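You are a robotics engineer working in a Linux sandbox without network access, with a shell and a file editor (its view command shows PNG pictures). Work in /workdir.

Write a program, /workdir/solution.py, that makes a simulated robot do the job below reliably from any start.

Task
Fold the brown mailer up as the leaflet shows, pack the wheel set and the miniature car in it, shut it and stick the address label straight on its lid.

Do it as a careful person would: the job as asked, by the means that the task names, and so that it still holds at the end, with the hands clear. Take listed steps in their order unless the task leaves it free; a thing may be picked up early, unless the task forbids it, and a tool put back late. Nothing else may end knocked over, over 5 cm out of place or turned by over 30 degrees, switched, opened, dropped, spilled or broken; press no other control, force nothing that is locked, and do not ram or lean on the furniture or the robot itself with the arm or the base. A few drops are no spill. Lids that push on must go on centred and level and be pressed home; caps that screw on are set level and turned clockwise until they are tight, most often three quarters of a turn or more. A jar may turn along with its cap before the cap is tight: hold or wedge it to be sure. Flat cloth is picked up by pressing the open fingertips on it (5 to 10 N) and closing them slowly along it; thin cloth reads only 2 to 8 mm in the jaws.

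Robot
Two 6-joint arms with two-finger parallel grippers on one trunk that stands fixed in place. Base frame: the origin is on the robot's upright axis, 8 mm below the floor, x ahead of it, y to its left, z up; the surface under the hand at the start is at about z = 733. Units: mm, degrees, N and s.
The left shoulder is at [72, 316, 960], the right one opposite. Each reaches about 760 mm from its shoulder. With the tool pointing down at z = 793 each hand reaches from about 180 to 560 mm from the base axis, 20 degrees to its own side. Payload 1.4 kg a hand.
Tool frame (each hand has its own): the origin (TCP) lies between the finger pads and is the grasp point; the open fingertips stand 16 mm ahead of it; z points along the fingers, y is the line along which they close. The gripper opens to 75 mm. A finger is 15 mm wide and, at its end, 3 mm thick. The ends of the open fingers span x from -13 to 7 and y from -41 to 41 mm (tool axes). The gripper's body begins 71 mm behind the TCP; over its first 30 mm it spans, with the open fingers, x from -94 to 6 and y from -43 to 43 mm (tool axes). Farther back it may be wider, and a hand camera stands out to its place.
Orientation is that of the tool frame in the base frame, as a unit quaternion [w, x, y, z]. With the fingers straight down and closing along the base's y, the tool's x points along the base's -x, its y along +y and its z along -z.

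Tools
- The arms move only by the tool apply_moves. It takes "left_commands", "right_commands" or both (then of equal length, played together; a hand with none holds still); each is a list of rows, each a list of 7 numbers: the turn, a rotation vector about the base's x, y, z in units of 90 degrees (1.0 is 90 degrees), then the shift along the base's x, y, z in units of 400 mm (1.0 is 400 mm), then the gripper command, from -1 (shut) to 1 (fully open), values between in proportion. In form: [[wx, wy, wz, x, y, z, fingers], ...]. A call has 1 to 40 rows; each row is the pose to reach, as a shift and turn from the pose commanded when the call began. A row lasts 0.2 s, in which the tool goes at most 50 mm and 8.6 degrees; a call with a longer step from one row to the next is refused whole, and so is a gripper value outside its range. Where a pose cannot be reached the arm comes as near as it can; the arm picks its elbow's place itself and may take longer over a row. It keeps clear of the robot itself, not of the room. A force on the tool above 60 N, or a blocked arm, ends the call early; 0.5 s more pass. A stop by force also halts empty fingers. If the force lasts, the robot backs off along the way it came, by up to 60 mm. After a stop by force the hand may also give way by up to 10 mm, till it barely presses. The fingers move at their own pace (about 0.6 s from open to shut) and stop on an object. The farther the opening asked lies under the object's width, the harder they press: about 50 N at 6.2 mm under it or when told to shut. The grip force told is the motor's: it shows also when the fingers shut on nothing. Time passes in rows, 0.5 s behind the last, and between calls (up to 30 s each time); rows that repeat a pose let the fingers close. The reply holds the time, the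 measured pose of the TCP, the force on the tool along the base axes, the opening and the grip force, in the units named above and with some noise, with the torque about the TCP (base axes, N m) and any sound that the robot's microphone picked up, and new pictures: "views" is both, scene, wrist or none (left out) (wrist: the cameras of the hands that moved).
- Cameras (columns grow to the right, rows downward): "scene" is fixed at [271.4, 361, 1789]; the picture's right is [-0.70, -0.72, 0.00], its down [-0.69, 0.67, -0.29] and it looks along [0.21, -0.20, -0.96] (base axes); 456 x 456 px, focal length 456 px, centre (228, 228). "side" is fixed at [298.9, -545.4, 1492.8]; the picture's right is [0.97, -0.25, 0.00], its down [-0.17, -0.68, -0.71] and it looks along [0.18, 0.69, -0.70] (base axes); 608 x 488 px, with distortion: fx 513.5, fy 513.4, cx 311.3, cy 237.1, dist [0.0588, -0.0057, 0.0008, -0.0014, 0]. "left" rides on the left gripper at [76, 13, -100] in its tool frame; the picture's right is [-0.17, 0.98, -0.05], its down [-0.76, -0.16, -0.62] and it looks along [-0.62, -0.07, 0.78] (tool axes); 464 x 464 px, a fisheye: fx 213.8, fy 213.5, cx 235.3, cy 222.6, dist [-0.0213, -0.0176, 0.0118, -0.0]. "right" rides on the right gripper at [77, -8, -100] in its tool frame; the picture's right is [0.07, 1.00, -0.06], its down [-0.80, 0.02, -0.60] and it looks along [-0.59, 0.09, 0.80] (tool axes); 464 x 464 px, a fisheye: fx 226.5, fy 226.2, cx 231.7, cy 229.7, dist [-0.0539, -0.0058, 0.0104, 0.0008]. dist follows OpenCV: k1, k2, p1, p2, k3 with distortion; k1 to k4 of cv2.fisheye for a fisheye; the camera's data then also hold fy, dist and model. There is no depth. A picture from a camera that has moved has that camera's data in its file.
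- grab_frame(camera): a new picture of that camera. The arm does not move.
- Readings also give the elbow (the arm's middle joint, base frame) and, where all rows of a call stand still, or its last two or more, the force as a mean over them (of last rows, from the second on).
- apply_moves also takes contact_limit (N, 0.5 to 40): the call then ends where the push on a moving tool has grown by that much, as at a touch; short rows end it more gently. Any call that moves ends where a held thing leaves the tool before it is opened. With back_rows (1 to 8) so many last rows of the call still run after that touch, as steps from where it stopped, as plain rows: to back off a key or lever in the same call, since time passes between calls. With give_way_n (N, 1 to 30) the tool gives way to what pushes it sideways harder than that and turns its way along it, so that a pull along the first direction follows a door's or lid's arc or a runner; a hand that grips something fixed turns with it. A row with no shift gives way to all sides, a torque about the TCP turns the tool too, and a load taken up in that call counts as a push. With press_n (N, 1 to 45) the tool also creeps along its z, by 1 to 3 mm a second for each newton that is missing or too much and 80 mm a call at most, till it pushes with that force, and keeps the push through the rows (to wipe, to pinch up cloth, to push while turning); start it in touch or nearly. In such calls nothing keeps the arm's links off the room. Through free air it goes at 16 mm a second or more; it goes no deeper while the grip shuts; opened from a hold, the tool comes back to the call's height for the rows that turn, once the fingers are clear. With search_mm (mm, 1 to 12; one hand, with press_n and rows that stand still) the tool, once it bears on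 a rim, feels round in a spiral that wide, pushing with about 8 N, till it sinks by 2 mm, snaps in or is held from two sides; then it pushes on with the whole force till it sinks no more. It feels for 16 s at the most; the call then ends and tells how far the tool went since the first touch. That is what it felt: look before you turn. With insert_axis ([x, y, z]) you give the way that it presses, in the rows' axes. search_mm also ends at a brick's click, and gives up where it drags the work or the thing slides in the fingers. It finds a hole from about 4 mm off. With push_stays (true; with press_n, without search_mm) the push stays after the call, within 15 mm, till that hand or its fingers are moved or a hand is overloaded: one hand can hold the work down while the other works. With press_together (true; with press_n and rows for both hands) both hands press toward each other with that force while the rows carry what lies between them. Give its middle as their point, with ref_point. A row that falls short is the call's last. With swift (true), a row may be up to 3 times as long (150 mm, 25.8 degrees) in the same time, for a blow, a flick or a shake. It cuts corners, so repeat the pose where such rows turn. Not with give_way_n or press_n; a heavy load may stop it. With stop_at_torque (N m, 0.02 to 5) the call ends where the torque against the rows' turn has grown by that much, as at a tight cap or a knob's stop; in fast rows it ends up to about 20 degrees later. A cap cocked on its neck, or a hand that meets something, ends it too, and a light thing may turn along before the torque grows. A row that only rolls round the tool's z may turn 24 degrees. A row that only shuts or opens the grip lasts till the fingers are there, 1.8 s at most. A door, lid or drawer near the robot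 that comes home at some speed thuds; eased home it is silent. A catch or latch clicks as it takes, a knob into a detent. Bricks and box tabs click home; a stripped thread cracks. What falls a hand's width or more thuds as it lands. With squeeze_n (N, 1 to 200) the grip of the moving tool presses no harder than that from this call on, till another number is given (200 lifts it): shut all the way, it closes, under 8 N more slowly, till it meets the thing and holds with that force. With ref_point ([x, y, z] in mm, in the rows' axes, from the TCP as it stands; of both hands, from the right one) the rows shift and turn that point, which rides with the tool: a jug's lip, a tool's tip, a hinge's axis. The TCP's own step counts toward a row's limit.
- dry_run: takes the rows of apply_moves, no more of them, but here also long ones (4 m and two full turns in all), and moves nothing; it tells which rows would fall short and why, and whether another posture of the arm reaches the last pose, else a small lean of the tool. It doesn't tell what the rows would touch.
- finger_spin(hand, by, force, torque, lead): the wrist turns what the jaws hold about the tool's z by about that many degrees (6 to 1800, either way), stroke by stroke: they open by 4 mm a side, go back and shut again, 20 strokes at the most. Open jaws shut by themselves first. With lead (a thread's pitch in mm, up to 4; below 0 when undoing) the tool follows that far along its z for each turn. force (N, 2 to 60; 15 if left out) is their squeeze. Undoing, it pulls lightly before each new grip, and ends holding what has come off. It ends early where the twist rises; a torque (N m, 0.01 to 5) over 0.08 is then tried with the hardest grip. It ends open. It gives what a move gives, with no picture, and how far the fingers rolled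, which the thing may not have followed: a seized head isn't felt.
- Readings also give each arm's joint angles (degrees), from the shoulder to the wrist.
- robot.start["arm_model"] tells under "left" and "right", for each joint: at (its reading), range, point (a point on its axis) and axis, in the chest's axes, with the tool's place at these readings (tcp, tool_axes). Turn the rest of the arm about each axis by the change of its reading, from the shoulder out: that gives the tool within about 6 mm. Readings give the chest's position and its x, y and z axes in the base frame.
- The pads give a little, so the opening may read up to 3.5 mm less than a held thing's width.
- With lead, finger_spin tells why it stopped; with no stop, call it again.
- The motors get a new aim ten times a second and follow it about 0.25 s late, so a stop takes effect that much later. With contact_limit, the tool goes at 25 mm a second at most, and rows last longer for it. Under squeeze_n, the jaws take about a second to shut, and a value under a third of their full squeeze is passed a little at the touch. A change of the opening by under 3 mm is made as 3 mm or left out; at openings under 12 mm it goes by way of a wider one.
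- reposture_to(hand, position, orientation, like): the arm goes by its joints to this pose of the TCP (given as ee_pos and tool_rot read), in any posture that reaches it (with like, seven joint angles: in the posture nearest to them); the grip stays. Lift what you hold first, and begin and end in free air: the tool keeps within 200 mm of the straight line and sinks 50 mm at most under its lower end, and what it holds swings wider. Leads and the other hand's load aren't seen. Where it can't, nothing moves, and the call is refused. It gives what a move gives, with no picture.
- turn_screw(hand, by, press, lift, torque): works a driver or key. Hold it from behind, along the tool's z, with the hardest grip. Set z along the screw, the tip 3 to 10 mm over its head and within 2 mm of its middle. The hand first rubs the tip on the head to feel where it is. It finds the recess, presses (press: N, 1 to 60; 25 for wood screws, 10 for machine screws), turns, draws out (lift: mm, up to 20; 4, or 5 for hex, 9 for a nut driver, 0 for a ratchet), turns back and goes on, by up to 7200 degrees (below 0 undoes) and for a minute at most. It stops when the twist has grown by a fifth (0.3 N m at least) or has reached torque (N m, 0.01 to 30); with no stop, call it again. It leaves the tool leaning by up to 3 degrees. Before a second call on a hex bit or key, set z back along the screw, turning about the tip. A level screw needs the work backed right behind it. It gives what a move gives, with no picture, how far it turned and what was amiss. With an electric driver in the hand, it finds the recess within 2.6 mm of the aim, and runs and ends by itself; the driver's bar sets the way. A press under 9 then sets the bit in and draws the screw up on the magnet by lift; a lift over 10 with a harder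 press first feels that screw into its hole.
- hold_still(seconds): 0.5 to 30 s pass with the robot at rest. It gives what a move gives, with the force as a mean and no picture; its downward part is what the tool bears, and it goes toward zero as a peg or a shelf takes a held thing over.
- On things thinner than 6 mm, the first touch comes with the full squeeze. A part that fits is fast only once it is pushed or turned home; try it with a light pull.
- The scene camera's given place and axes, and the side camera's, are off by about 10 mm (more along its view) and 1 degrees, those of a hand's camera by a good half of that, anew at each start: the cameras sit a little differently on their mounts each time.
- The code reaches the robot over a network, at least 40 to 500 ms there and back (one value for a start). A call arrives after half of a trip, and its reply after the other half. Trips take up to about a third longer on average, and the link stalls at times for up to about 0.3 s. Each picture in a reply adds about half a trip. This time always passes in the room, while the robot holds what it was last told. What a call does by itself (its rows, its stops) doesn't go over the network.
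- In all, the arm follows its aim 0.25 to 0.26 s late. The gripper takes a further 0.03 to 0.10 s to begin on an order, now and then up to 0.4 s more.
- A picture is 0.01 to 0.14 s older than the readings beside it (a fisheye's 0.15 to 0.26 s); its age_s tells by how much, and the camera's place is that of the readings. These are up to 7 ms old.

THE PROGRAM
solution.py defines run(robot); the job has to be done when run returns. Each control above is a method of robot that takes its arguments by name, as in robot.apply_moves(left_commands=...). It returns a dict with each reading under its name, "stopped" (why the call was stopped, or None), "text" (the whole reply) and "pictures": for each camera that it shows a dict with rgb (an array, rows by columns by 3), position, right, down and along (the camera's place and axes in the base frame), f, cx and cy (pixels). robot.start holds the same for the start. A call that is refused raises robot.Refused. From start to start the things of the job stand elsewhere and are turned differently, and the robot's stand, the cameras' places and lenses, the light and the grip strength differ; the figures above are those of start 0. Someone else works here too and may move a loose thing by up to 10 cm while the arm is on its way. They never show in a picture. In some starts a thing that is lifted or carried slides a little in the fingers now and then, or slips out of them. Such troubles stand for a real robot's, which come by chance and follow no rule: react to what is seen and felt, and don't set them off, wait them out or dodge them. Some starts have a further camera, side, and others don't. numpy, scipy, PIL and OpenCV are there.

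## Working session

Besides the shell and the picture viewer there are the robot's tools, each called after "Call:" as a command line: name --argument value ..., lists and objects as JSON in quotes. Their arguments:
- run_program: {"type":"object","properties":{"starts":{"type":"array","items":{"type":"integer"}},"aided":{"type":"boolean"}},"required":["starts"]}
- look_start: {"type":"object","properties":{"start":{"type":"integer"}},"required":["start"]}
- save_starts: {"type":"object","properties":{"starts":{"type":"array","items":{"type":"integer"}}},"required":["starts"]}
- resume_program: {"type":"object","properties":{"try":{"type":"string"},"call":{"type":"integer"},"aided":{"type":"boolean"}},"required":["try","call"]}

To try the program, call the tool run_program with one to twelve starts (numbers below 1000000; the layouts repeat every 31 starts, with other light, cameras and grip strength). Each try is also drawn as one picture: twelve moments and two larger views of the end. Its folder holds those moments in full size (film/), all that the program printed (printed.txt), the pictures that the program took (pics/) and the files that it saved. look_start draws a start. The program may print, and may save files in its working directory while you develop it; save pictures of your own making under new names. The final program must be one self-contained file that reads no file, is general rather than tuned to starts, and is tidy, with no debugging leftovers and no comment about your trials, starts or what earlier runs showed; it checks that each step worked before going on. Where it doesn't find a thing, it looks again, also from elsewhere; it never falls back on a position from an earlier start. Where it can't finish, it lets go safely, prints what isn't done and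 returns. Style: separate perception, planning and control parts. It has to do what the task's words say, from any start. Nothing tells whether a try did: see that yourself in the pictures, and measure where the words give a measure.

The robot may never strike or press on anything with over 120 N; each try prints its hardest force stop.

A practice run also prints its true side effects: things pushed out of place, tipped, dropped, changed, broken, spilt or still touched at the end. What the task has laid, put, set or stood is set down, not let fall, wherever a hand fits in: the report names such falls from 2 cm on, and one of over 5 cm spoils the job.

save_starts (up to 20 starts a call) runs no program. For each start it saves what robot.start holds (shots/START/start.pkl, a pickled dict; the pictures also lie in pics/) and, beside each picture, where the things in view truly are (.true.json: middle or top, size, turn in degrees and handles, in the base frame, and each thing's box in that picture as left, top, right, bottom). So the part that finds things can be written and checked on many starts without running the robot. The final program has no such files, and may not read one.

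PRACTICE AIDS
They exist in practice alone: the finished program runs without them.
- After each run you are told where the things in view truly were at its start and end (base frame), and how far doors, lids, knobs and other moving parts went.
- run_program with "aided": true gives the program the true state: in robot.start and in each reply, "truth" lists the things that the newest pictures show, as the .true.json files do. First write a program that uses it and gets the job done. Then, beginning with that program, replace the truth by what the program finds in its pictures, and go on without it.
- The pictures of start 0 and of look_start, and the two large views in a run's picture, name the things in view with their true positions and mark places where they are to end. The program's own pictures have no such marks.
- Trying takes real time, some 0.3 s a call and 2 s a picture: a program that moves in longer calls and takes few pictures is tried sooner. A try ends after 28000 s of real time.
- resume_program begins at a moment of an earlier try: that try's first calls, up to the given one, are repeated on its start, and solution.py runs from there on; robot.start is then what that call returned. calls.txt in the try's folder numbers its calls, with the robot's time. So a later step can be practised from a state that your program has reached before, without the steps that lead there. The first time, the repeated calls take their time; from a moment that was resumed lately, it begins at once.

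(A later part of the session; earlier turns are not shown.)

```bash
cd /workdir && cat src/40_*.py src/42_*.py src/44_*.py src/46_*.py
```

```text
# =====================================================================================================
# Perception: pictures
# =====================================================================================================

class Posture:
    """The state of an arm at the moment of a picture."""

    def __init__(self, data, hand):
        self.q, self.heading, self.load = hand.loaded_q, hand.heading, gravity_torques(hand.name, hand.loaded_q)
        self.mount = hand.reading.inverse() @ Pose(data['position'], np.array([data['right'], data['down'], data['along']]).T)

    def camera_pose(self, errors):
        return errors.true_tcp(self.q, self.heading, self.load) @ self.mount @ errors.eye


class Picture:
    """A picture of a hand's fisheye camera."""

    def __init__(self, data, hand):
        self.hand, self.posture = hand.name, Posture(data, hand)
        self.pose = self.posture.camera_pose(hand.errors)
        self.focal, self.centre = vec(data['f'], data.get('fy', data['f'])), vec(data['cx'], data['cy']) - 0.5
        self.distortion = np.r_[data['dist'][::-1], 1]
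        self.rgb = np.asarray(data['rgb'], np.float32)
        logs = np.log(cv2.GaussianBlur(self.rgb, (0, 0), 0.9) + 4)
        self.tint, self.light = logs[..., :2] - logs[..., 1:], logs.mean(axis=2)
        self.clear = self.field_of_view(hand.width)

    def field_of_view(self, opening):
        """The pixels inside the lens's circle that the gripper leaves free."""
        field = cv2.circle(np.zeros(self.light.shape, np.uint8), self.centre.astype(int), int(0.47 * len(self.light)), 1, -1)
        gripper = self.project(gripper_hull(opening + 4) + TCP_TO_TIP + 3 * Z, self.posture.mount)
        return cv2.fillConvexPoly(field, cv2.convexHull(gripper.astype(np.int32)), 0) > 0

    def project(self, points, pose=None):
        local = (pose or self.pose).inverse() @ points
        radius = np.linalg.norm(local[..., :2], axis=-1) + 1e-9
        angle = np.minimum(np.arctan2(radius, local[..., 2]), 1.5)
        return local[..., :2] * (angle * np.polyval(self.distortion, angle ** 2) / radius)[..., None] * self.focal + self.centre

    def at(self, image, points):
        """What an image of this picture's size shows at these points of the room."""
        return sample(image, self.project(points))

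    def silhouette(self, rims):
        mask = np.zeros(self.light.shape, np.uint8)
        pixels = np.round(16 * self.project(np.vstack(rims))).astype(np.int32)
        for outline in np.split(pixels, np.cumsum([len(rim) for rim in rims])[:-1]):
            cv2.fillPoly(mask, [outline], 1, shift=4)
        return mask


def sample(image, pixels):
    grid = pixels.astype(np.float32).reshape(len(pixels), -1, 2)
    return cv2.remap(np.asarray(image, np.float32), grid, None, cv2.INTER_LINEAR).reshape(pixels.shape[:-1] + image.shape[2:])


def ramp(values, zero, one):
    return np.clip((values - zero) / (one - zero), 0, 1)


class Palette:
    """The colours of the card and of the table, as one camera shows them."""

    def __init__(self, picture, blank):
        inside = picture.silhouette(blank.rims())
        around = (cv2.dilate(inside, np.ones((41, 41))) > cv2.dilate(inside, np.ones((13, 13)))) & picture.clear
        around &= picture.light > np.median(picture.light[around])
        self.table = np.median(picture.tint[around], axis=0)
        card = (cv2.erode(inside, np.ones((9, 9))) > 0) & picture.clear
        card &= picture.tint.sum(axis=2) >= min(self.table.sum() + 0.2, picture.tint[card].sum(axis=1).max())
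        self.card = np.median(picture.tint[card], axis=0)

    def hues(self, picture):
        """Each pixel's tint as its share of the way from table to card, and as its step aside (yellow over zero)."""
        axis = (self.card - self.table) / np.sum((self.card - self.table) ** 2)
        return (picture.tint - self.table) @ axis, (picture.tint - self.table) @ (-axis[1], axis[0])

    def card_and_ground(self, picture):
        """How surely each pixel shows card, and how surely it shows what lies behind; a gripper is neither."""
        brown, aside = self.hues(picture)
        card = ramp(brown, 0.35, 0.65) * ramp(np.abs(aside) / np.maximum(brown, 1), 0.5, 0.3) * picture.clear
        level = np.percentile(picture.light[card > 0.9], 75) if (card > 0.9).any() else 0
        return card, (1 - card) * ramp(picture.light, level - 0.25, level) * picture.clear

    def table_light(self, picture):
        pale = picture.clear & (np.abs(picture.tint - self.table).max(axis=2) < 0.12)
        return np.percentile(picture.light[pale if pale.sum() > 500 else picture.clear], 50)


# =====================================================================================================
# Perception: the mailer's outline, and the arms' calibration on it
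# =====================================================================================================

def best_match(image, template_at, yaws):
    """Score, row and column of the template's middle, and yaw at which a turned template fits an image best."""
    found = []
    for yaw in yaws:
        template = template_at(yaw).astype(np.float32)
        margin = len(template) // 2
        scores = cv2.matchTemplate(np.pad(image.astype(np.float32), margin), template, cv2.TM_CCORR)
        found.append((scores.max(), np.unravel_index(scores.argmax(), scores.shape), yaw))
    return max(found)


def search_blank(picture, table_height):
    """A rough pose of the flat blank: where its shape best covers what is browner than the table."""
    step, reach = 5.0, 64
    grid = level_grid(level_pose(450, 0, table_height, 0), 450, 700, step)
    warmth, light, clear = (picture.at(image, grid) for image in (picture.tint.sum(axis=2), picture.light, picture.clear))
    bright = light > np.percentile(light[clear > 0.5], 65)
    excess = warmth - np.median(warmth[bright])
    brown = ramp(excess, 0.12, 0.3) * ramp(excess, 1.4, 1.0)
    evidence = (brown - (1 - brown) * ramp(light - np.median(light[bright]), -0.7, -0.4)) * clear

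    def template_at(yaw):
        inside = np.zeros((2 * reach + 1,) * 2, np.uint8)
        for rim in Mailer(level_pose(0, 0, 0, yaw)).rims():
            cv2.fillPoly(inside, [np.round(rim[:, 1::-1] / step + reach).astype(np.int32)], 1)
        return 2.0 * inside - cv2.dilate(inside, cv2.getStructuringElement(cv2.MORPH_ELLIPSE, (13, 13)))

    _, cell, yaw = best_match(evidence, template_at, range(-180, 180, 4))
    return Mailer(level_pose(*grid[cell], yaw))


class EdgeMatches:
    """Points of the mailer's silhouette, and where a picture shows the card to end near each of them."""

    def __init__(self, picture, card, ground, mailer, radius):
        points, tangents, faces = mailer.edges()
        pixels = picture.project(points)
        along = unit(picture.project(points + tangents) - pixels)
        normals = np.c_[along[:, 1], -along[:, 0]]
        outward = picture.project(points + np.cross(tangents, faces)) - pixels
        normals *= np.sign(np.sum(outward * normals, axis=1))[:, None]
        face = np.sign(np.sum((picture.project(points + faces) - pixels) * normals, axis=1))
        pixels = picture.project(points + face[:, None] * faces)

        def across(image, offsets):
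            return sample(image, pixels[:, None] + normals[:, None] * offsets[..., None])

        free = across(picture.silhouette(mailer.rims()), np.arange(2.0, 8.0)).max(axis=1) < 0.5
        offsets = np.arange(-radius - 4, radius + 4.1, 0.5)
        before, behind = (cv2.blur(across(image, offsets), (7, 1)) for image in (card, ground))
        contrast = before[:, 3:-13] + behind[:, 13:-3]
        best = np.argmax(contrast - 0.15 * np.abs(offsets[8:-8]) / radius, axis=1)
        offset = offsets[8:-8][best]
        for _ in range(2):
            window = np.arange(-3.0, 3.1, 0.5)
            rise = np.maximum(np.diff(across(picture.rgb[..., 1], offset[:, None] + window), axis=1), 0) ** 2
            offset = offset + rise @ (window[1:] - 0.25) / (rise.sum(axis=1) + 1e-6)
        self.shown = free & (across(card + ground, vec(-4, -2, 2, 4)).mean(axis=1) > 0.7)
        self.found = free & (contrast[np.arange(len(best)), best] > 1.5)
        self.face, self.normals = face[self.found, None], normals[self.found]
        self.pixels = (pixels + offset[:, None] * normals)[self.found]
        self.picture = picture

    def misses(self, edges, camera):
        points, _, faces = edges
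        pixels = self.picture.project(points[self.found] + self.face * faces[self.found], camera)
        return np.sum((pixels - self.pixels) * self.normals, axis=1)


def refine(misses, values, spread, tolerance, rounds=3):
    """Robust least squares with a prior round zero; gives the values and the information that the misses hold."""
    for _ in range(rounds):
        residual = misses(values)
        slopes = np.array([(misses(values + 0.01 * step) - residual) / 0.01 for step in np.eye(len(values))]).T
        change = np.zeros(len(values))
        for _ in range(4):
            weights = 0.1 / (tolerance ** 2 + (residual + slopes @ change) ** 2)
            information = slopes.T @ (weights[:, None] * slopes)
            change = -np.linalg.solve(information + np.diag(spread ** -2.0), slopes.T @ (weights * residual) + values / spread ** 2)
        values = values + change
    return values, information


class Sighting:
    """The pose of a camera against the flat blank, measured on the blank's outline."""

    SPREAD, JITTER = vec(30, 30, 30, 5, 5, 5), vec(0.4, 0.4, 0.4, 0.06, 0.06, 0.06)

    def __init__(self, picture, palette, blank):
        card, ground = palette.card_and_ground(picture)
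        trial, edges, change = copy(picture), blank.edges(), np.zeros(6)
        for radius, tolerance in ((28, 7), (18, 4), (10, 2), (5, 1), (3, 0.5)):
            matches = EdgeMatches(trial, card, ground, blank, radius)
            change, information = refine(lambda x: matches.misses(edges, nudged(picture.pose, x)), change, self.SPREAD, tolerance)
            trial.pose = nudged(picture.pose, change)
        self.hits = int(np.sum(np.abs(matches.misses(edges, trial.pose)) < 0.8))
        self.good = self.hits >= max(60, 0.6 * matches.shown.sum())
        self.hand, self.posture, self.camera = picture.hand, picture.posture, blank.pose.inverse() @ trial.pose
        covariance = np.linalg.inv(information + np.diag(self.SPREAD ** -2.0)) + np.diag(self.JITTER ** 2)
        self.weight = np.linalg.cholesky(np.linalg.inv(covariance)).T


class Calibration:
    """Finds the errors of both arms, and the places where the blank has lain, from all sightings of it."""

    def __init__(self):
        self.errors = {name: ArmErrors(name) for name in HANDS}
        self.places, self.sightings, self.cost = [], [], 0.0

    def add(self, place, sightings):
        """Takes in sightings of the blank at a new place; gives how that shifts what was seen before, or None if they clash."""
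        places, size = self.places + [place], len(ArmErrors.TYPICAL)
        every = self.sightings + [(len(self.places), sighting) for sighting in sightings]

        def unpack(values):
            errors = {name: ArmErrors(name, values[k * size:(k + 1) * size]) for k, name in enumerate(HANDS)}
            return errors, [level_pose(x, y, values[2 * size], yaw) for x, y, yaw in values[2 * size + 1:].reshape(-1, 3)]

        def misfit(values):
            errors, poses = unpack(values)
            misses = np.array([seen.weight @ difference(poses[index] @ seen.camera, seen.posture.camera_pose(errors[seen.hand]))
                               for index, seen in every])
            misses /= (1 + np.sum(misses ** 2, axis=1, keepdims=True) / 25) ** 0.25
            return np.r_[misses.ravel(), np.concatenate([(errors[name].values - ArmErrors.TYPICAL) / ArmErrors.SPREAD for name in HANDS])]

        if min(sum(seen.hand == name for seen in sightings) for name in HANDS) < 2:
            return None
        start = np.r_[self.errors[LEFT].values, self.errors[RIGHT].values, place.p[2], np.ravel([(*p.p[:2], p.yaw) for p in places])]
        result = least_squares(misfit, start, x_scale='jac', ftol=1e-3, max_nfev=12)
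        print('calibration', len(sightings), '%.0f' % result.cost)
        if result.cost - self.cost > 40 + 6 * len(sightings):
            return None
        (self.errors, self.places), self.sightings, self.cost = unpack(result.x), every, result.cost
        return self.places[0] @ places[0].inverse()


# =====================================================================================================
# Perception: the mailer as it is being folded
# =====================================================================================================

class MailerFit:
    """The mailer's pose and the angles of its bent panels, as measured in some pictures."""

    def __init__(self, pictures, palettes, expected, ranges):
        self.views = [(picture, *palettes[picture.hand].card_and_ground(picture)) for picture in pictures]
        self.ranges = ranges
        self.fit(expected)
        if not self.good:
            self.fit(self.search_pose(expected))

    def cover(self, mailer):
        rims = mailer.rims()
        return sum(np.sum((card - ground)[picture.silhouette(rims) > 0]) for picture, card, ground in self.views)

    def search_pose(self, mailer):
        for reach, step, turns in ((120, 20, (0,)), (20, 10, range(-40, 41, 8)), (10, 5, (-4, 0, 4))):
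            poses = [level_pose(*p, mailer.pose.yaw + yaw) for p in level_grid(mailer.pose, reach, reach, step).reshape(-1, 3) for yaw in turns]
            mailer = max((Mailer(pose, mailer.angles) for pose in poses), key=self.cover)
        return mailer

    def search_angles(self, mailer):
        expected = mailer.angles
        for name, (low, high) in 2 * list(self.ranges.items()):
            best = max(range(low, high + 1, 4), key=lambda angle: self.cover(mailer.folded({name: angle})) - abs(angle - expected[name]))
            mailer = mailer.folded({name: best})
        return mailer

    def fit(self, start):
        start = self.search_angles(start)
        names = list(start.angles)

        def changed(values):
            return Mailer(start.pose @ level_pose(*values[:2], 0, values[2]),
                          {name: start.angles[name] + change for name, change in zip(names, values[3:])})

        def misses(values):
            edges = changed(values).edges()
            return np.concatenate([found.misses(edges, found.picture.pose) for found in matches])

        values, spread = np.zeros(3 + len(names)), np.r_[15, 15, 6, np.full(len(names), 6.0)]
        for radius, tolerance in ((18, 4), (10, 2), (5, 1), (3, 0.7)):
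            matches = [EdgeMatches(*view, changed(values), radius) for view in self.views]
            values, information = refine(misses, values, spread, tolerance, rounds=2)
        self.mailer = changed(values)
        self.hits, self.shown = int(np.sum(np.abs(misses(values)) < 1.8)), sum(found.shown.sum() for found in matches)
        self.good = self.hits >= max(30, 0.6 * self.shown)


# =====================================================================================================
# Perception: the table, the label feeder and the goods
# =====================================================================================================

def top_view(pictures, palettes, grid):
    """Tint and light against the table's at the points of a level grid, as most pictures show them; nan where none does."""
    layers = []
    for picture in pictures:
        palette, pixels = palettes[picture.hand], picture.project(grid)
        layer = sample(np.dstack([picture.tint - palette.table, picture.light - palette.table_light(picture)]), pixels)
        layers.append(np.ma.masked_array(layer, np.repeat(sample(picture.clear, pixels)[..., None] < 0.99, 3, axis=2)))
    return np.ma.median(np.ma.stack(layers), axis=0).filled(np.nan)


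def edge_strengths(view):
    """For each row of a top view, how clearly the colour changes across it all along."""
    change = np.linalg.norm(view[4:] + view[3:-1] - view[1:-3] - view[:-4], axis=2) / 2
    strengths = np.nansum(ramp(change, 0.03, 0.18), axis=1) / np.maximum(np.isfinite(change).sum(axis=1), 0.7 * view.shape[1])
    return np.pad(strengths, 2)


def first_edge(strengths, step):
    """Distance to the first clear edge."""
    first = np.argmax(strengths >= 0.7 * strengths.max())
    return step * (first + np.argmax(cv2.blur(strengths[:, None], (1, 3))[first:first + 3]))


def find_table(pictures, palettes, blank, feeder):
    """The near edge, the left edge and the foot of the leaflet are the first long lines round the blank."""
    step, middle, found = 4.0, 170, []
    grid = level_grid(level_pose(*blank.pose.p, 0), middle * step, middle * step, step)
    view = top_view(pictures, palettes, grid)
    view[(cKDTree(np.vstack(blank.rims())).query(grid, distance_upper_bound=20)[0] < 20) | (grid[..., 0] < BODY[0][1][0])] = np.nan
    for yaw in np.arange(-30, 30.1, 1.0):
        turned = cv2.warpAffine(view, cv2.getRotationMatrix2D((middle, middle), -yaw, 1), view.shape[:2], flags=cv2.INTER_NEAREST)
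        edges = [edge_strengths(strip) for strip in (turned[middle:middle - 90:-1, middle - 110:middle + 100],
                                                     turned[middle:middle + 130, middle - 45:middle + 45],
                                                     turned[middle - 20:middle + 60, middle:].swapaxes(0, 1))]
        found.append((sum(cv2.blur(edge[:, None], (1, 3)).max() for edge in edges), yaw, [first_edge(edge, step) for edge in edges]))
    _, yaw, (near, far, left) = max(found)
    return Table(level_pose(*blank.pose.p, yaw) @ Pose((-near, left, 0)), near + far, feeder)


def rectangle(frame, size, half, step):
    """A template that is one inside a rectangle."""
    local = frame.inverse() @ level_grid(Pose(), half, half, step)
    return np.prod(ramp(np.abs(local[..., :2]) - np.array(size[:2]) / 2, step / 2, -step / 2), axis=2)


def search_feeder(pictures, palettes, near, radius):
    """The feeder, a dark square with the light label over its front edge, and how well that shape fits (1 at best)."""
    step = 4.0
    grid = level_grid(level_pose(near[0], near[1], near[2] + FEEDER_SIZE[2], 0), radius, radius, step)
    view = top_view(pictures, palettes, grid)
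    brown = ramp(view[..., :2].sum(axis=2), 0.1, 0.3) * ramp(view[..., 2], -0.1, -0.3)
    dark = np.nan_to_num((2 * ramp(view[..., 2], -0.3, -0.8) - 1) * (1 - brown))

    def template_at(yaw):
        frame = level_pose(0, 0, 0, yaw)
        label = rectangle(frame @ Pose(LABEL_ON_FEEDER), LABEL_SIZE, 112, step)
        return (1 - label) * (2 * rectangle(frame, FEEDER_SIZE, 112, step) - rectangle(frame, FEEDER_SIZE + 20, 112, step)) - 2 * label

    score, cell, yaw = best_match(dark, template_at, range(-165, -14, 3))
    return Block(level_pose(*grid[cell][:2], near[2], yaw), FEEDER_SIZE), score / np.abs(template_at(yaw)).sum()


def fit_label(picture, pose):
    """The label's pose near a guess and in the same plane, and the share of its outline that shows."""
    corners = np.array([(x, y, 0) for x, y in ((-1, -1), (1, -1), (1, 1), (-1, 1))]) * (*LABEL_SIZE / 2, 0)
    _, outline, tangents = trace(corners)
    paper = cv2.morphologyEx(cv2.GaussianBlur(picture.rgb[..., 2], (0, 0), 0.7), cv2.MORPH_CLOSE, np.ones((5, 5)))

    def across(trial, gap):
        return picture.at(paper, trial @ (outline + gap * np.cross(tangents, Z) * vec(-1, 1)[:, None, None]))

    changes = [vec(6 * x, 6 * y, 0, 0, 0, 6 * yaw) for x, y, yaw in product((-1, 0, 1), repeat=3)]
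    for scale in np.repeat((1, 0.5, 0.25, 0.12, 0.06), 2):
        pose = max((nudged(pose, scale * change) for change in changes), key=lambda trial: np.sum((1, -1) @ across(trial, 1 + 6 * scale)))
    inside, outside = across(pose, 2.5)
    return pose, np.mean(outside < 0.7 * inside)


def find_good(name, picture, palette, table, near, radius):
    """The blue wheel set or the red car, if this picture shows it whole within a radius of a point; else None."""
    step = 1.5
    grid = level_grid(level_pose(near[0], near[1], near[2] + 0.7 * GOODS_HEIGHT, 0), radius, radius, step)
    seen = (picture.at(picture.clear, grid) > 0.99) & (table.margin(grid) > -25) & (table.feeder.distance(grid) > 30)
    tint = picture.at(picture.tint - palette.table, grid)
    bare = seen & (np.abs(tint).max(axis=2) < 0.14)
    colour = seen * good_colour(name, tint - (np.median(tint[bare], axis=0) if bare.any() else 0), palette)
    mask = cv2.morphologyEx(cv2.medianBlur((colour > 0.5).astype(np.uint8), 3), cv2.MORPH_CLOSE, np.ones((9, 9)))
    inner, found = cv2.erode(seen.astype(np.uint8), np.ones((5, 5)), borderValue=0), []
    for outline in cv2.findContours(cv2.medianBlur(mask, 5), cv2.RETR_EXTERNAL, cv2.CHAIN_APPROX_NONE)[0]:
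        columns, rows = outline[:, 0].T
        middle, (length, width), yaw = cv2.minAreaRect(grid[rows, columns, :2].astype(np.float32))
        if length < width:
            length, width, yaw = width, length, yaw + 90
        good = Block(level_pose(*middle, near[2], yaw), (length, width, GOODS_HEIGHT))
        if 50 < length < 110 and 16 < width < 75 and inner[rows, columns].all():
            found.append((np.percentile(colour[good.distance(grid) < 0], 75), good))
    strength, good = max(found, key=lambda entry: entry[0], default=(0, None))
    return good if strength > 0.8 else None


def shows_inside(name, picture, palette, mailer):
    """Whether a good's colour shows over the floor of the box."""
    step = 2.0
    grid = level_grid(mailer.pose.shifted(GOODS_HEIGHT * Z), HALF_LENGTH - 8, HALF_DEPTH, step)
    colour = good_colour(name, picture.at(picture.tint - palette.table, grid), palette)
    print('inside', name, np.sum(colour > 0.8) * step ** 2, np.percentile(colour, (50, 90, 97)))
    return np.sum(colour * picture.at(picture.clear, grid) > 0.8) * step ** 2 > 300


def good_colour(name, tint, palette):
    """How strongly tints, given against the table's, show a good's colour: one is typical, a half is its outline."""
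    red, yellow = np.moveaxis(tint, 2, 0)
    if name == WHEEL_SET:
        return np.minimum(-red / 0.12, -(red + yellow) / 0.46)
    return (red - (palette.card - palette.table)[0]) / 0.5
```

```bash
cd /workdir && cat src/50_*.py src/52_*.py
```

```text
# =====================================================================================================
# Planning: poses and paths of the fingertips
# =====================================================================================================

FAST, BRISK, SLOW, CREEP = 200.0, 100.0, 45.0, 20.0
FULL_SQUEEZE = 200


class Step:
    """A waypoint: pose of the fingertips, opening (None keeps it), and a force to exert so far behind the tips."""

    def __init__(self, pose, grip=None, push=(0, 0, 0), behind=0.0):
        self.pose, self.grip, self.push, self.behind = pose, grip, np.array(push, float), behind

    def toward(self, other, share):
        return Step(self.pose.toward(other.pose, share), self.grip + share * (other.grip - self.grip),
                    self.push + share * (other.push - self.push), max(self.behind, other.behind))

    def within(self, frame):
        return Step(frame @ self.pose, self.grip, frame.R @ self.push, self.behind)


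class Move:
    """Steps or poses for one hand in one go, then `rest` rows at rest; with `snap` the new opening is asked for at once."""

    def __init__(self, hand, steps, speed=SLOW, rest=0, snap=False, **options):
        self.hand, self.steps = hand, [step if isinstance(step, Step) else Step(step) for step in steps]
        self.options = dict(options, speed=speed, rest=rest, snap=snap)


def pointing(tip, camera, lean=(0, 0)):
    """Fingers down at a point, the camera on the given side, the hand leaning by so many degrees along x and y."""
    side = unit((camera[0], camera[1], 0))
    return Pose(tip, turn(np.cross(Z, (lean[0], lean[1], 0))) @ np.array([side, np.cross(side, Z), -Z]).T)


def viewing(arm, target, distance, camera, lean):
    """A pose from which the camera sees the target past the fingers; it lies nearer or farther where it has to."""
    homeward = unit((arm_foot(arm.hand) - target)[:2])
    poses = []
    for extra in sorted(range(-44, 50, 4), key=abs):
        pose = pointing(target, unit(camera[:2]) + max(extra, 0) / 80 * homeward, vec(*lean[:2]) + extra * homeward)
        back = distance + 1.5 * max(extra, 0)
        poses.append(Pose(pose @ (0.25 * back - 47, 0, -back), pose.R))
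    return max(poses, key=lambda pose: min(arm.reserves(pose).min(), JOINT_RESERVE + 1))


def resting(hand, table_height):
    return pointing((230, 500 * SIDE[hand], table_height + 250), (-1, -0.5 * SIDE[hand]))


FIRST_VIEWS = ((0, 25, 0), (75, 15, 15), (60, -10, 35), (0, 10, 40), (-80, 5, 25), (-70, 35, 0), (-10, 10, -12))
WORKING_VIEWS = ((0, 0, 0), (80, 20, 15), (75, -15, 15), (70, 0, 48), (0, 0, 45), (10, 32, 40), (-90, 0, 25), (-80, 45, 0),
                 (0, 45, 0), (0, 20, -15))


def calibration_views(arm, blank, views, distance):
    """Views of the blank; each is given as the camera's turn inward and the lean toward the robot and outward."""
    side, target = SIDE[arm.hand], blank.pose @ (0, 55, 0)
    axes = turn((bearing(target - arm_foot(arm.hand)) + 38 * side) * Z)
    return [viewing(arm, target, distance, axes @ (-cos(roll), -side * sin(roll), 0), axes @ (-back, side * out, 0))
            for roll, back, out in views]


# =====================================================================================================
# Planning: the folds, as moves in the mailer's frame
#
# The long walls are folded with the lid toward the left arm, all the rest with the lid away from the robot.
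# A crease keeps about two thirds of a bend that is held for some seconds, so each panel is taken far past its place.
# =====================================================================================================

CROSSWISE, FACING = 0.0, -90.0
NEAR_END, NEAR_SIDE = (-1, 0), (0, -1)
DWELL = 25


def spring(stiffness, angle, radius):
    """Force with which a panel pushes back, that far from its crease."""
    return stiffness * np.radians(np.clip(angle, 0, 0.42 * max(angle, 0) + 7)) / radius


def beside_long_wall(hand):
    return Move(hand, [Step(pointing((-30, 250 * SIDE[hand], 170), NEAR_END, (-10, 20 * SIDE[hand])), 0)], FAST)


def beside_end(hand, distance=230):
    return Move(hand, [Step(pointing((distance * END[hand], -40, 150), NEAR_SIDE, (15 * END[hand], -15)), 0)], FAST)


def hold_down(hand, spot, camera, lean, force, grip=0, height=40):
    tip = pointing((*spot, 0), camera, lean)
    tip.p[2] = CARD / 2 + np.abs(tip.R[2, :2]) @ (7, grip / 2 + 2.4)
    return [Move(hand, [Step(tip.shifted(height * Z), grip)], FAST), Move(hand, [tip.shifted(8 * Z)], BRISK),
            Move(hand, [tip, Step(tip, grip, -force * Z)], rest=1)]


def prise(hand, panel):
    """One finger holds the card down just inside a crease; the other takes the panel by its edge and rolls it up."""
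    end = END[hand]
    crease, outward, width, camera, lean = {
        'flap': (FLAP_HINGE * Y, Y, FLAP_EDGE - FLAP_HINGE, NEAR_END, (-10, 0)),
        'front': (vec(-45, -HALF_DEPTH, 0), -Y, 63.1, NEAR_END, (-24, 0)),
        'inner': (end * TOP_HINGE * X, end * X, INNER_EDGE - TOP_HINGE, NEAR_SIDE, (0, -22))}[panel]
    span, wide = min(width + 6.4, OPEN), min(width + 14, OPEN)

    def at(roll, grip, down=0.0, inward=0.0, out=0.0, up=0.0):
        rolled = turn(np.cross(outward, Z) * (roll - 2.3))
        axes = rolled @ pointing(Z, camera, lean).R
        tip = crease + (out - 6.4) * outward + (CARD / 2 + up + 7 * abs(axes[2, 0])) * Z + rolled @ outward * span / 2
        return Step(Pose(tip, axes), grip, -inward * outward - down * Z)

    return [Move(hand, [at(-4, span, out=7, up=90)], FAST), Move(hand, [at(-4, span, out=7, up=20)], BRISK),
            Move(hand, [at(-4, span, out=7, up=5), at(-4, span, 2, out=7, up=5)], rest=1),
            Move(hand, [at(-4, span, 1.5, 3 if panel == 'inner' else 1.5, up=5)], CREEP, rest=1),
            Move(hand, [at(0, span, 3, 2), at(2, span, 30, 3)], rest=1),
            Move(hand, [at(roll, 0, 30) for roll in np.linspace(3, 44, 6)], snap=True, squeeze_n=9),
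            Move(hand, [at(roll, 0, 30) for roll in (34, 24, 15)]),
            Move(hand, [at(15, wide, 10), at(15, wide, 5, out=3)], rest=2, snap=True, squeeze_n=FULL_SQUEEZE),
            Move(hand, [at(15, wide, out=3, up=5), at(15, wide, out=10, up=15), at(5, wide, out=10, up=90)], BRISK)]


def on_long_wall(outward, u, angle, radius, lean, push=1.0):
    """Shut fingers against the outside of the front or back wall."""
    along, inward = vec(0, outward * cos(angle), sin(angle)), vec(0, -outward * sin(angle), cos(angle))
    tip = vec(u, outward * HALF_DEPTH, 0) + radius * along - inward * (0, 4, 3)
    return Step(pointing(tip, NEAR_END, (0, outward * lean)), 0, push * spring(170, angle, radius) * inward)


def overfold(hand, u, sweep, effort):
    outward = SIDE[hand]
    lean = sweep[-1][2]
    pressed = Step(on_long_wall(outward, u, 151, 47, lean - 5).pose, 0, effort * vec(0, -7 * outward, -16))
    back = [on_long_wall(outward, u, angle, 47, np.interp(angle, [60, 145], [55, lean]), 0) for angle in (145, 130, 110, 90, 60)]
    return [Move(hand, [on_long_wall(outward, u, *place) for place in sweep]), Move(hand, [pressed], rest=DWELL), Move(hand, back)]


def take_flap():
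    def under(angle, grip, lean, radius=42):
        finger = vec(-30, FLAP_HINGE + radius * cos(angle), radius * sin(angle))
        return Step(pointing(finger + vec(0, -cos(lean), sin(lean)) * max(grip - CARD, 0) / 2, NEAR_END, (0, lean)), grip)

    outside = under(5, 22, 45, 70)
    return [Move(LEFT, [Step(outside.pose.shifted(40 * Z), 22)], FAST),
            Move(LEFT, [outside, under(7, 22, 45), under(25, 22, 48), under(38, 22, 52)]), Move(LEFT, [under(38, 0, 52)], rest=2)]


def swing_lid():
    """Raises the back wall by the flap, with lid and wall drawn taut, so that only the wall's own crease bends."""
    def at(angle, taut=1.0):
        along, lean = vec(0, cos(angle), sin(angle)), np.interp(angle, [0, 40, 130], [52, 50, 10]) if taut else 10
        tip = vec(-30, HALF_DEPTH, 0) + 166 * along + 42 * vec(0, sin(lean), cos(lean))
        return Step(pointing(tip, NEAR_END, (0, lean)), 0, taut * (6 * along + spring(170, angle, 120) * np.cross(X, along)))

    last = at(80, 0).pose
    return [Move(LEFT, [at(angle) for angle in range(0, 141, 10)], BRISK, rest=DWELL),
            Move(LEFT, [at(angle, 0) for angle in range(130, 79, -10)], BRISK), Move(LEFT, [Step(last, 50)], rest=2),
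            Move(LEFT, [last.shifted(60 * Z), last.shifted((0, 130, 50))], BRISK)]


def set_back_wall(effort):
    sweep = ((60, 47, 55, 0), (75, 45, 52, 0), (90, 45, 42, 0.4), (110, 45, 35, 0.8), (130, 45, 30), (140, 45, 25))
    return [Move(LEFT, [on_long_wall(1, -20, 40, 130, 45, 0), on_long_wall(1, -20, 45, 75, 55, 0)], FAST),
            *overfold(LEFT, -20, sweep, effort), beside_long_wall(LEFT)]


def set_front_wall(effort):
    outside = [pointing((45, -HALF_DEPTH - out, w), NEAR_END, (0, -45)) for out, w in ((78, 40), (73, 4), (58, 4))]
    sweep = ((20, 54, 55), (35, 50, 60), (50, 47, 55), (70, 45, 45), (90, 45, 40), (110, 45, 40), (125, 45, 40), (140, 45, 40))
    return [Move(RIGHT, [Step(outside[0], 0)], FAST), Move(RIGHT, outside[1:]), *overfold(RIGHT, 45, sweep, effort),
            beside_long_wall(RIGHT)]


def grip_front_wall(hand, u=45, w=42, lean=25, force=10):
    end = END[hand]
    tip = pointing((end * u, -HALF_DEPTH, w), (end, 0), (end * lean, 2))
    return [Move(hand, [Step(Pose((end * (u + 5), -56, 90), tip.R), 40)], FAST), Move(hand, [tip], BRISK),
            Move(hand, [Step(tip, 0)], rest=3, squeeze_n=FULL_SQUEEZE), Move(hand, [Step(tip, 0, -force * Z)])]


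def grip_end_wall(hand):
    tip = pointing((85 * END[hand], -5, 35), NEAR_SIDE, (0, -25))
    return [Move(hand, [Step(tip.shifted((0, -15, 55)), 36)], FAST), Move(hand, [tip], BRISK),
            Move(hand, [Step(tip, 0)], rest=3, squeeze_n=25), Move(hand, [Step(tip, 0, -12 * Z)])]


def fold_ear(hand, wall):
    end, outward = END[hand], {'front': -1, 'back': 1}[wall]
    leans = {'front': ((15, 15, 15, 15), (-30, -17, -10, 5)), 'back': ((30, 25, 20, 10), (5, -12, -20, -30))}[wall]

    def at(angle, radius=38, push=1.0, up=0.0):
        behind = vec(end * sin(angle), outward * cos(angle), 0)
        tip = vec(end * (EAR_HINGE + radius * cos(angle)), outward * (55 - radius * sin(angle)), 16 + up)
        lean = [np.interp(angle, [0, 60, 90, 150], values) for values in leans] * vec(end, 1)
        return Step(pointing(tip + behind * (CARD / 2 + np.abs(behind) @ (7, 2.4, 0)), (-end, -0.27), lean), 0,
                    -push * spring(57, angle, radius) * behind)

    return [Move(hand, [at(0, 100, up=70), at(-50, 70, up=60)], FAST), Move(hand, [at(-50, 50)], BRISK),
            Move(hand, [at(angle) for angle in range(-45, 91, 15)]), Move(hand, [at(angle) for angle in range(105, 166, 15)], rest=DWELL),
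            Move(hand, [at(angle, push=0) for angle in range(150, 89, -15)]), Move(hand, [at(90, push=0, up=65)], BRISK)]


def draw_walls_in(hand):
    """Folding the ears has eased the long walls outward; the fingers draw them back by the tops of the ears."""
    def at(angle, force=0.0, up=0.0):
        v, w = HALF_DEPTH + 64.5 * cos(angle + 35.5), 64.5 * sin(angle + 35.5) + 5 + up
        return Step(pointing((64 * END[hand], 0, w), (-END[hand], 0), (44 * END[hand], 0)), min(OPEN, 2 * v - 2), -force * Z)

    return [Move(hand, [Step(pointing((130 * END[hand], -20, 110), (-END[hand], 0), (35 * END[hand], 0)), 60), at(79, up=25)], FAST),
            Move(hand, [at(79), at(79, 8)], rest=2), Move(hand, [at(84, 8), at(88, 8)], CREEP, rest=3),
            Move(hand, [at(92, 8), at(96, 8)], CREEP, rest=3), Move(hand, [at(96), at(96, up=45)])]


def on_end_wall(hand, out, w, lean, span=0.0, push=(0, 0), tilt=1.0):
    """One finger so far outside an end of the floor and so high, the other one a span farther out."""
    end = END[hand]
    leaning = turn(end * lean * Y)
    axes = leaning @ pointing(Z, NEAR_SIDE, (0, -20 - 27 * tilt)).R
    tip = vec(end * (HALF_LENGTH + out), 38 * tilt - 8, w) + leaning @ (end * span / 2, 0, 0)
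    return Step(Pose(tip, axes), span, (end * push[0], 0, push[1]))


def astride_end_wall(hand, span=0.0, force=0.0, lean=0.0, up=0.0):
    """The fingers on both sides of the doubled wall, shut or a span apart, and the palm on its top."""
    width = max(span, 9.7)
    step = on_end_wall(hand, 2 - width * cos(lean), 20 + up + width * sin(lean), lean, width)
    return Step(step.pose, span, -force * Z, behind=74)


def roll_end_wall(hand, lying):
    """Raises the outer wall, from flat or from half up, and leads the inner wall down over the ears."""
    def between(inner, outer, push=(0, 0)):
        across = vec(*outer) - inner
        return on_end_wall(hand, *inner, -bearing(across), min(OPEN, np.hypot(*across)), push)

    under = [on_end_wall(hand, *place, tilt=0) for place in ((145, 45, 30), (140, 4, 30), (124, 4, 30), (114, 12, 38), (106, 24, 50))]
    up = [on_end_wall(hand, out, w, lean, 0, (-w / 150, out / 150), tilt)
          for out, w, lean, tilt in ((98, 42, 62, 0.1), (80, 68, 70, 0.4), (50, 90, 68, 0.8), (12, 103, 60, 1))]
    over = []
    for angle in range(15, 106, 15):
        out, w, radius = (np.interp(angle, [0, 90, 135], values) for values in ((4, 2, -2), (68, 66, 68), (40, 36, 39)))
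        outer = np.interp(angle, [15, 45, 135], [25, 8, 4]), np.interp(angle, [15, 90, 135], [50, 30, 15])
        over.append(between((out - radius * sin(angle), w + radius * cos(angle)), outer, (-2 * cos(angle), -2 * sin(angle))))
    over += [between((-34, 48), (3, 20), (1, -2)), between((-28, 38), (3, 18), (2, -3))]
    over += [astride_end_wall(hand, span, 3, lean) for span, lean in ((34, 30), (30, 20), (28, 10))]
    path = under + up + over if lying else [between((50, 90), (80, 22)), between((0, 98), (30, 30))] + over[2:]
    return [Move(hand, path[:1], FAST), Move(hand, path[1:])]


def square_end_wall(hand):
    """The palm bends the top strip square before the fingers shut; a slanting strip would wedge on the ears."""
    return [Move(hand, [astride_end_wall(hand, 28, 3)], rest=2, squeeze_n=FULL_SQUEEZE),
            Move(hand, [astride_end_wall(hand, 28, 20)], rest=DWELL), Move(hand, [astride_end_wall(hand, 28, 3)], rest=1),
            Move(hand, [astride_end_wall(hand, force=3)], rest=5, snap=True, squeeze_n=10)]


def ease_end_wall(hand, up):
    """The tabs jam on the floor unless the fingers draw the inner wall up a little as they squeeze it."""
    return [Move(hand, [astride_end_wall(hand, up=up)], rest=3, squeeze_n=min(50, 8 + 4 * up))]


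def press_end_wall(hand, force):
    """The palm presses the wall down, the fingers only guiding it, so that its tabs enter the floor."""
    light, hard = (astride_end_wall(hand, force=value) for value in (10, force))
    firm = light.toward(hard, 0.7)
    return [Move(hand, [light], rest=2, squeeze_n=6), Move(hand, [firm] * 5 + [hard] * 10 + [light], rest=2)]


def leave_end_wall(hand):
    free = [pointing((u * END[hand], v, w), NEAR_SIDE, (0, -25)) for u, v, w in ((80, -10, 40), (85, -25, 95))]
    return [Move(hand, [astride_end_wall(hand)]), Move(hand, [astride_end_wall(hand, 40)], rest=2, squeeze_n=FULL_SQUEEZE),
            Move(hand, free, BRISK)]


def flap_hinge(lid):
    return vec(0, HALF_DEPTH, HEIGHT) + (FLAP_HINGE - LID_HINGE) * vec(0, -sin(lid), cos(lid))


def on_flap(turned, lid, grip=0.0, out=0.0):
    """The left hand, from the end of the box, on the flap that is turned forward from upright."""
    return Step(Pose(flap_hinge(lid), turn(turned * X)) @ pointing((-35 - out, 0, 32 + 0.7 * out), X, (-55, 0)), grip)


def crease_flap(lid, flap):
    return [Move(LEFT, [on_flap(lid + flap, lid, 50, out=100)], FAST), Move(LEFT, [on_flap(lid + flap, lid, 50)], BRISK),
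            Move(LEFT, [on_flap(lid + flap, lid)], rest=3),
            Move(LEFT, [on_flap(*angles) for angles in np.linspace((lid + flap, lid), (86, -50), 9)], BRISK, rest=DWELL),
            Move(LEFT, [on_flap(80, lid) for lid in (-35, -20, -5, 8)], BRISK), Move(LEFT, [on_flap(78, -2), on_flap(78, -2, 50)], rest=2),
            Move(LEFT, [on_flap(78, -2, 50, out=110)], BRISK), Move(LEFT, [on_flap(5, 0, OPEN, out=130)], FAST)]


def crease_wing(hand):
    """One finger sweeps the wing round to the lid while the other backs the lid."""
    end = END[hand]

    def at(angle, push=1.0, out=0.0, radius=41):
        u, v = WING_HINGE + radius * cos(angle) + 4 * sin(angle) + out, HALF_DEPTH - radius * sin(angle) + 4 * cos(angle)
        span = OPEN if angle < 90 else min(OPEN, np.interp(angle, [90, 110], [75, 56]) - v)
        force = push * spring(110, angle, radius)
        return Step(pointing((end * u, v + span / 2, 123 + 0.6 * out), (-end, 0), (55 * end, 0)), span,
                    (-end * force * sin(angle), -force * max(cos(angle), 0), 0))

    return [Move(hand, [at(-20, out=60)], FAST), Move(hand, [at(-20)], BRISK), Move(hand, [at(angle) for angle in range(0, 91, 15)]),
            Move(hand, [at(angle) for angle in (*range(100, 161, 10), 165)], rest=DWELL),
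            Move(hand, [at(angle, 0) for angle in range(150, 89, -15)]), Move(hand, [at(90, 0, out=90)], BRISK)]


def shut_lid(start=0.0):
    """Astride the flap's crease the left hand bends the flap in behind the front wall; then it presses the lid down."""
    upright = pointing(Z, X, (-10, 0)).R

    def on_lid(lid):
        normal = vec(0, cos(lid), sin(lid))
        return flap_hinge(lid) + 45 * vec(0, sin(lid), -cos(lid)) + CARD / 2 * normal - 15 * X, normal

    def astride(lid, flap, wide=False, up=0.0):
        (behind, normal), along = on_lid(lid), vec(0, -sin(lid + flap), cos(lid + flap))
        on_the_flap = flap_hinge(lid) + (36 if wide else 31) * along - CARD / 2 * np.cross(X, along) - 15 * X
        leaning = turn(max(-12, bearing((behind - on_the_flap)[1:])) * X)
        span = OPEN if wide else min(OPEN, (behind - on_the_flap) @ normal / (leaning[:, 1] @ normal))
        return Step(Pose(on_the_flap + leaning[:, 1] * span / 2 + up * Z, leaning @ upright), span, -min(lid / 8, 2) * Z)

    def pressing(lid, lean, force, span=OPEN):
        (point, normal), leaning = on_lid(lid), turn(lean * X)
        return Step(Pose(point - leaning[:, 1] * span / 2, leaning @ upright), span, -force * normal)

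    tuck = [(start + 6, 95)] + [angles for angles in ((20, 105), (30, 113), (40, 118), (50, 120), (58, 118), (66, 110), (73, 101))
                                if angles[0] > start + 6]
    return [Move(LEFT, [Step(pointing((-170, -20, 230), X, (-30, 0)), OPEN), astride(start, 72, True, 25)], FAST),
            Move(LEFT, [astride(start + 3, 85, True)]), *[Move(LEFT, [astride(*angles)], rest=1) for angles in tuck],
            Move(LEFT, [pressing(75, 12, 3.5, 58), pressing(78, 3, 4)], rest=2),
            Move(LEFT, [pressing(85, 5, 5), pressing(90, 10, 6)], CREEP, rest=3),
            Move(LEFT, [pressing(90, 10, 20)], rest=DWELL), Move(LEFT, [pressing(90, 10, 0), pressing(70, 10, 0)])]


HOLD_FOR_LID = hold_down(RIGHT, (10, -20), NEAR_END, (0, -52), 35)
HOLD_FOR_BACK_WALL = hold_down(RIGHT, (-10, -46), NEAR_END, (0, -54), 25, height=12)
HOLD_FOR_FRONT_WALL = [Move(LEFT, [pointing((-50, v, w), NEAR_END, (-10, 0)) for v, w in ((130, 270), (-15, 265), (-15, 100))], FAST),
                       *hold_down(LEFT, (-50, 14), NEAR_END, (-10, -2), 25, height=50)]
HOLD_FOR_EARS = hold_down(RIGHT, (150, -15), NEAR_SIDE, (0, -22), 28, grip=40, height=80)
HOLD_FOR_ROLLING = hold_down(RIGHT, (45, -15), NEAR_SIDE, (20, -24), 20, height=80)
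HOLD_BY_LEFT_WALL = grip_end_wall(LEFT)
HOLD_BY_FRONT_WALL = {hand: grip_front_wall(hand) for hand in HANDS}
GRIP_FOR_TURNING = grip_front_wall(LEFT, u=30, w=32, lean=14, force=1)
```

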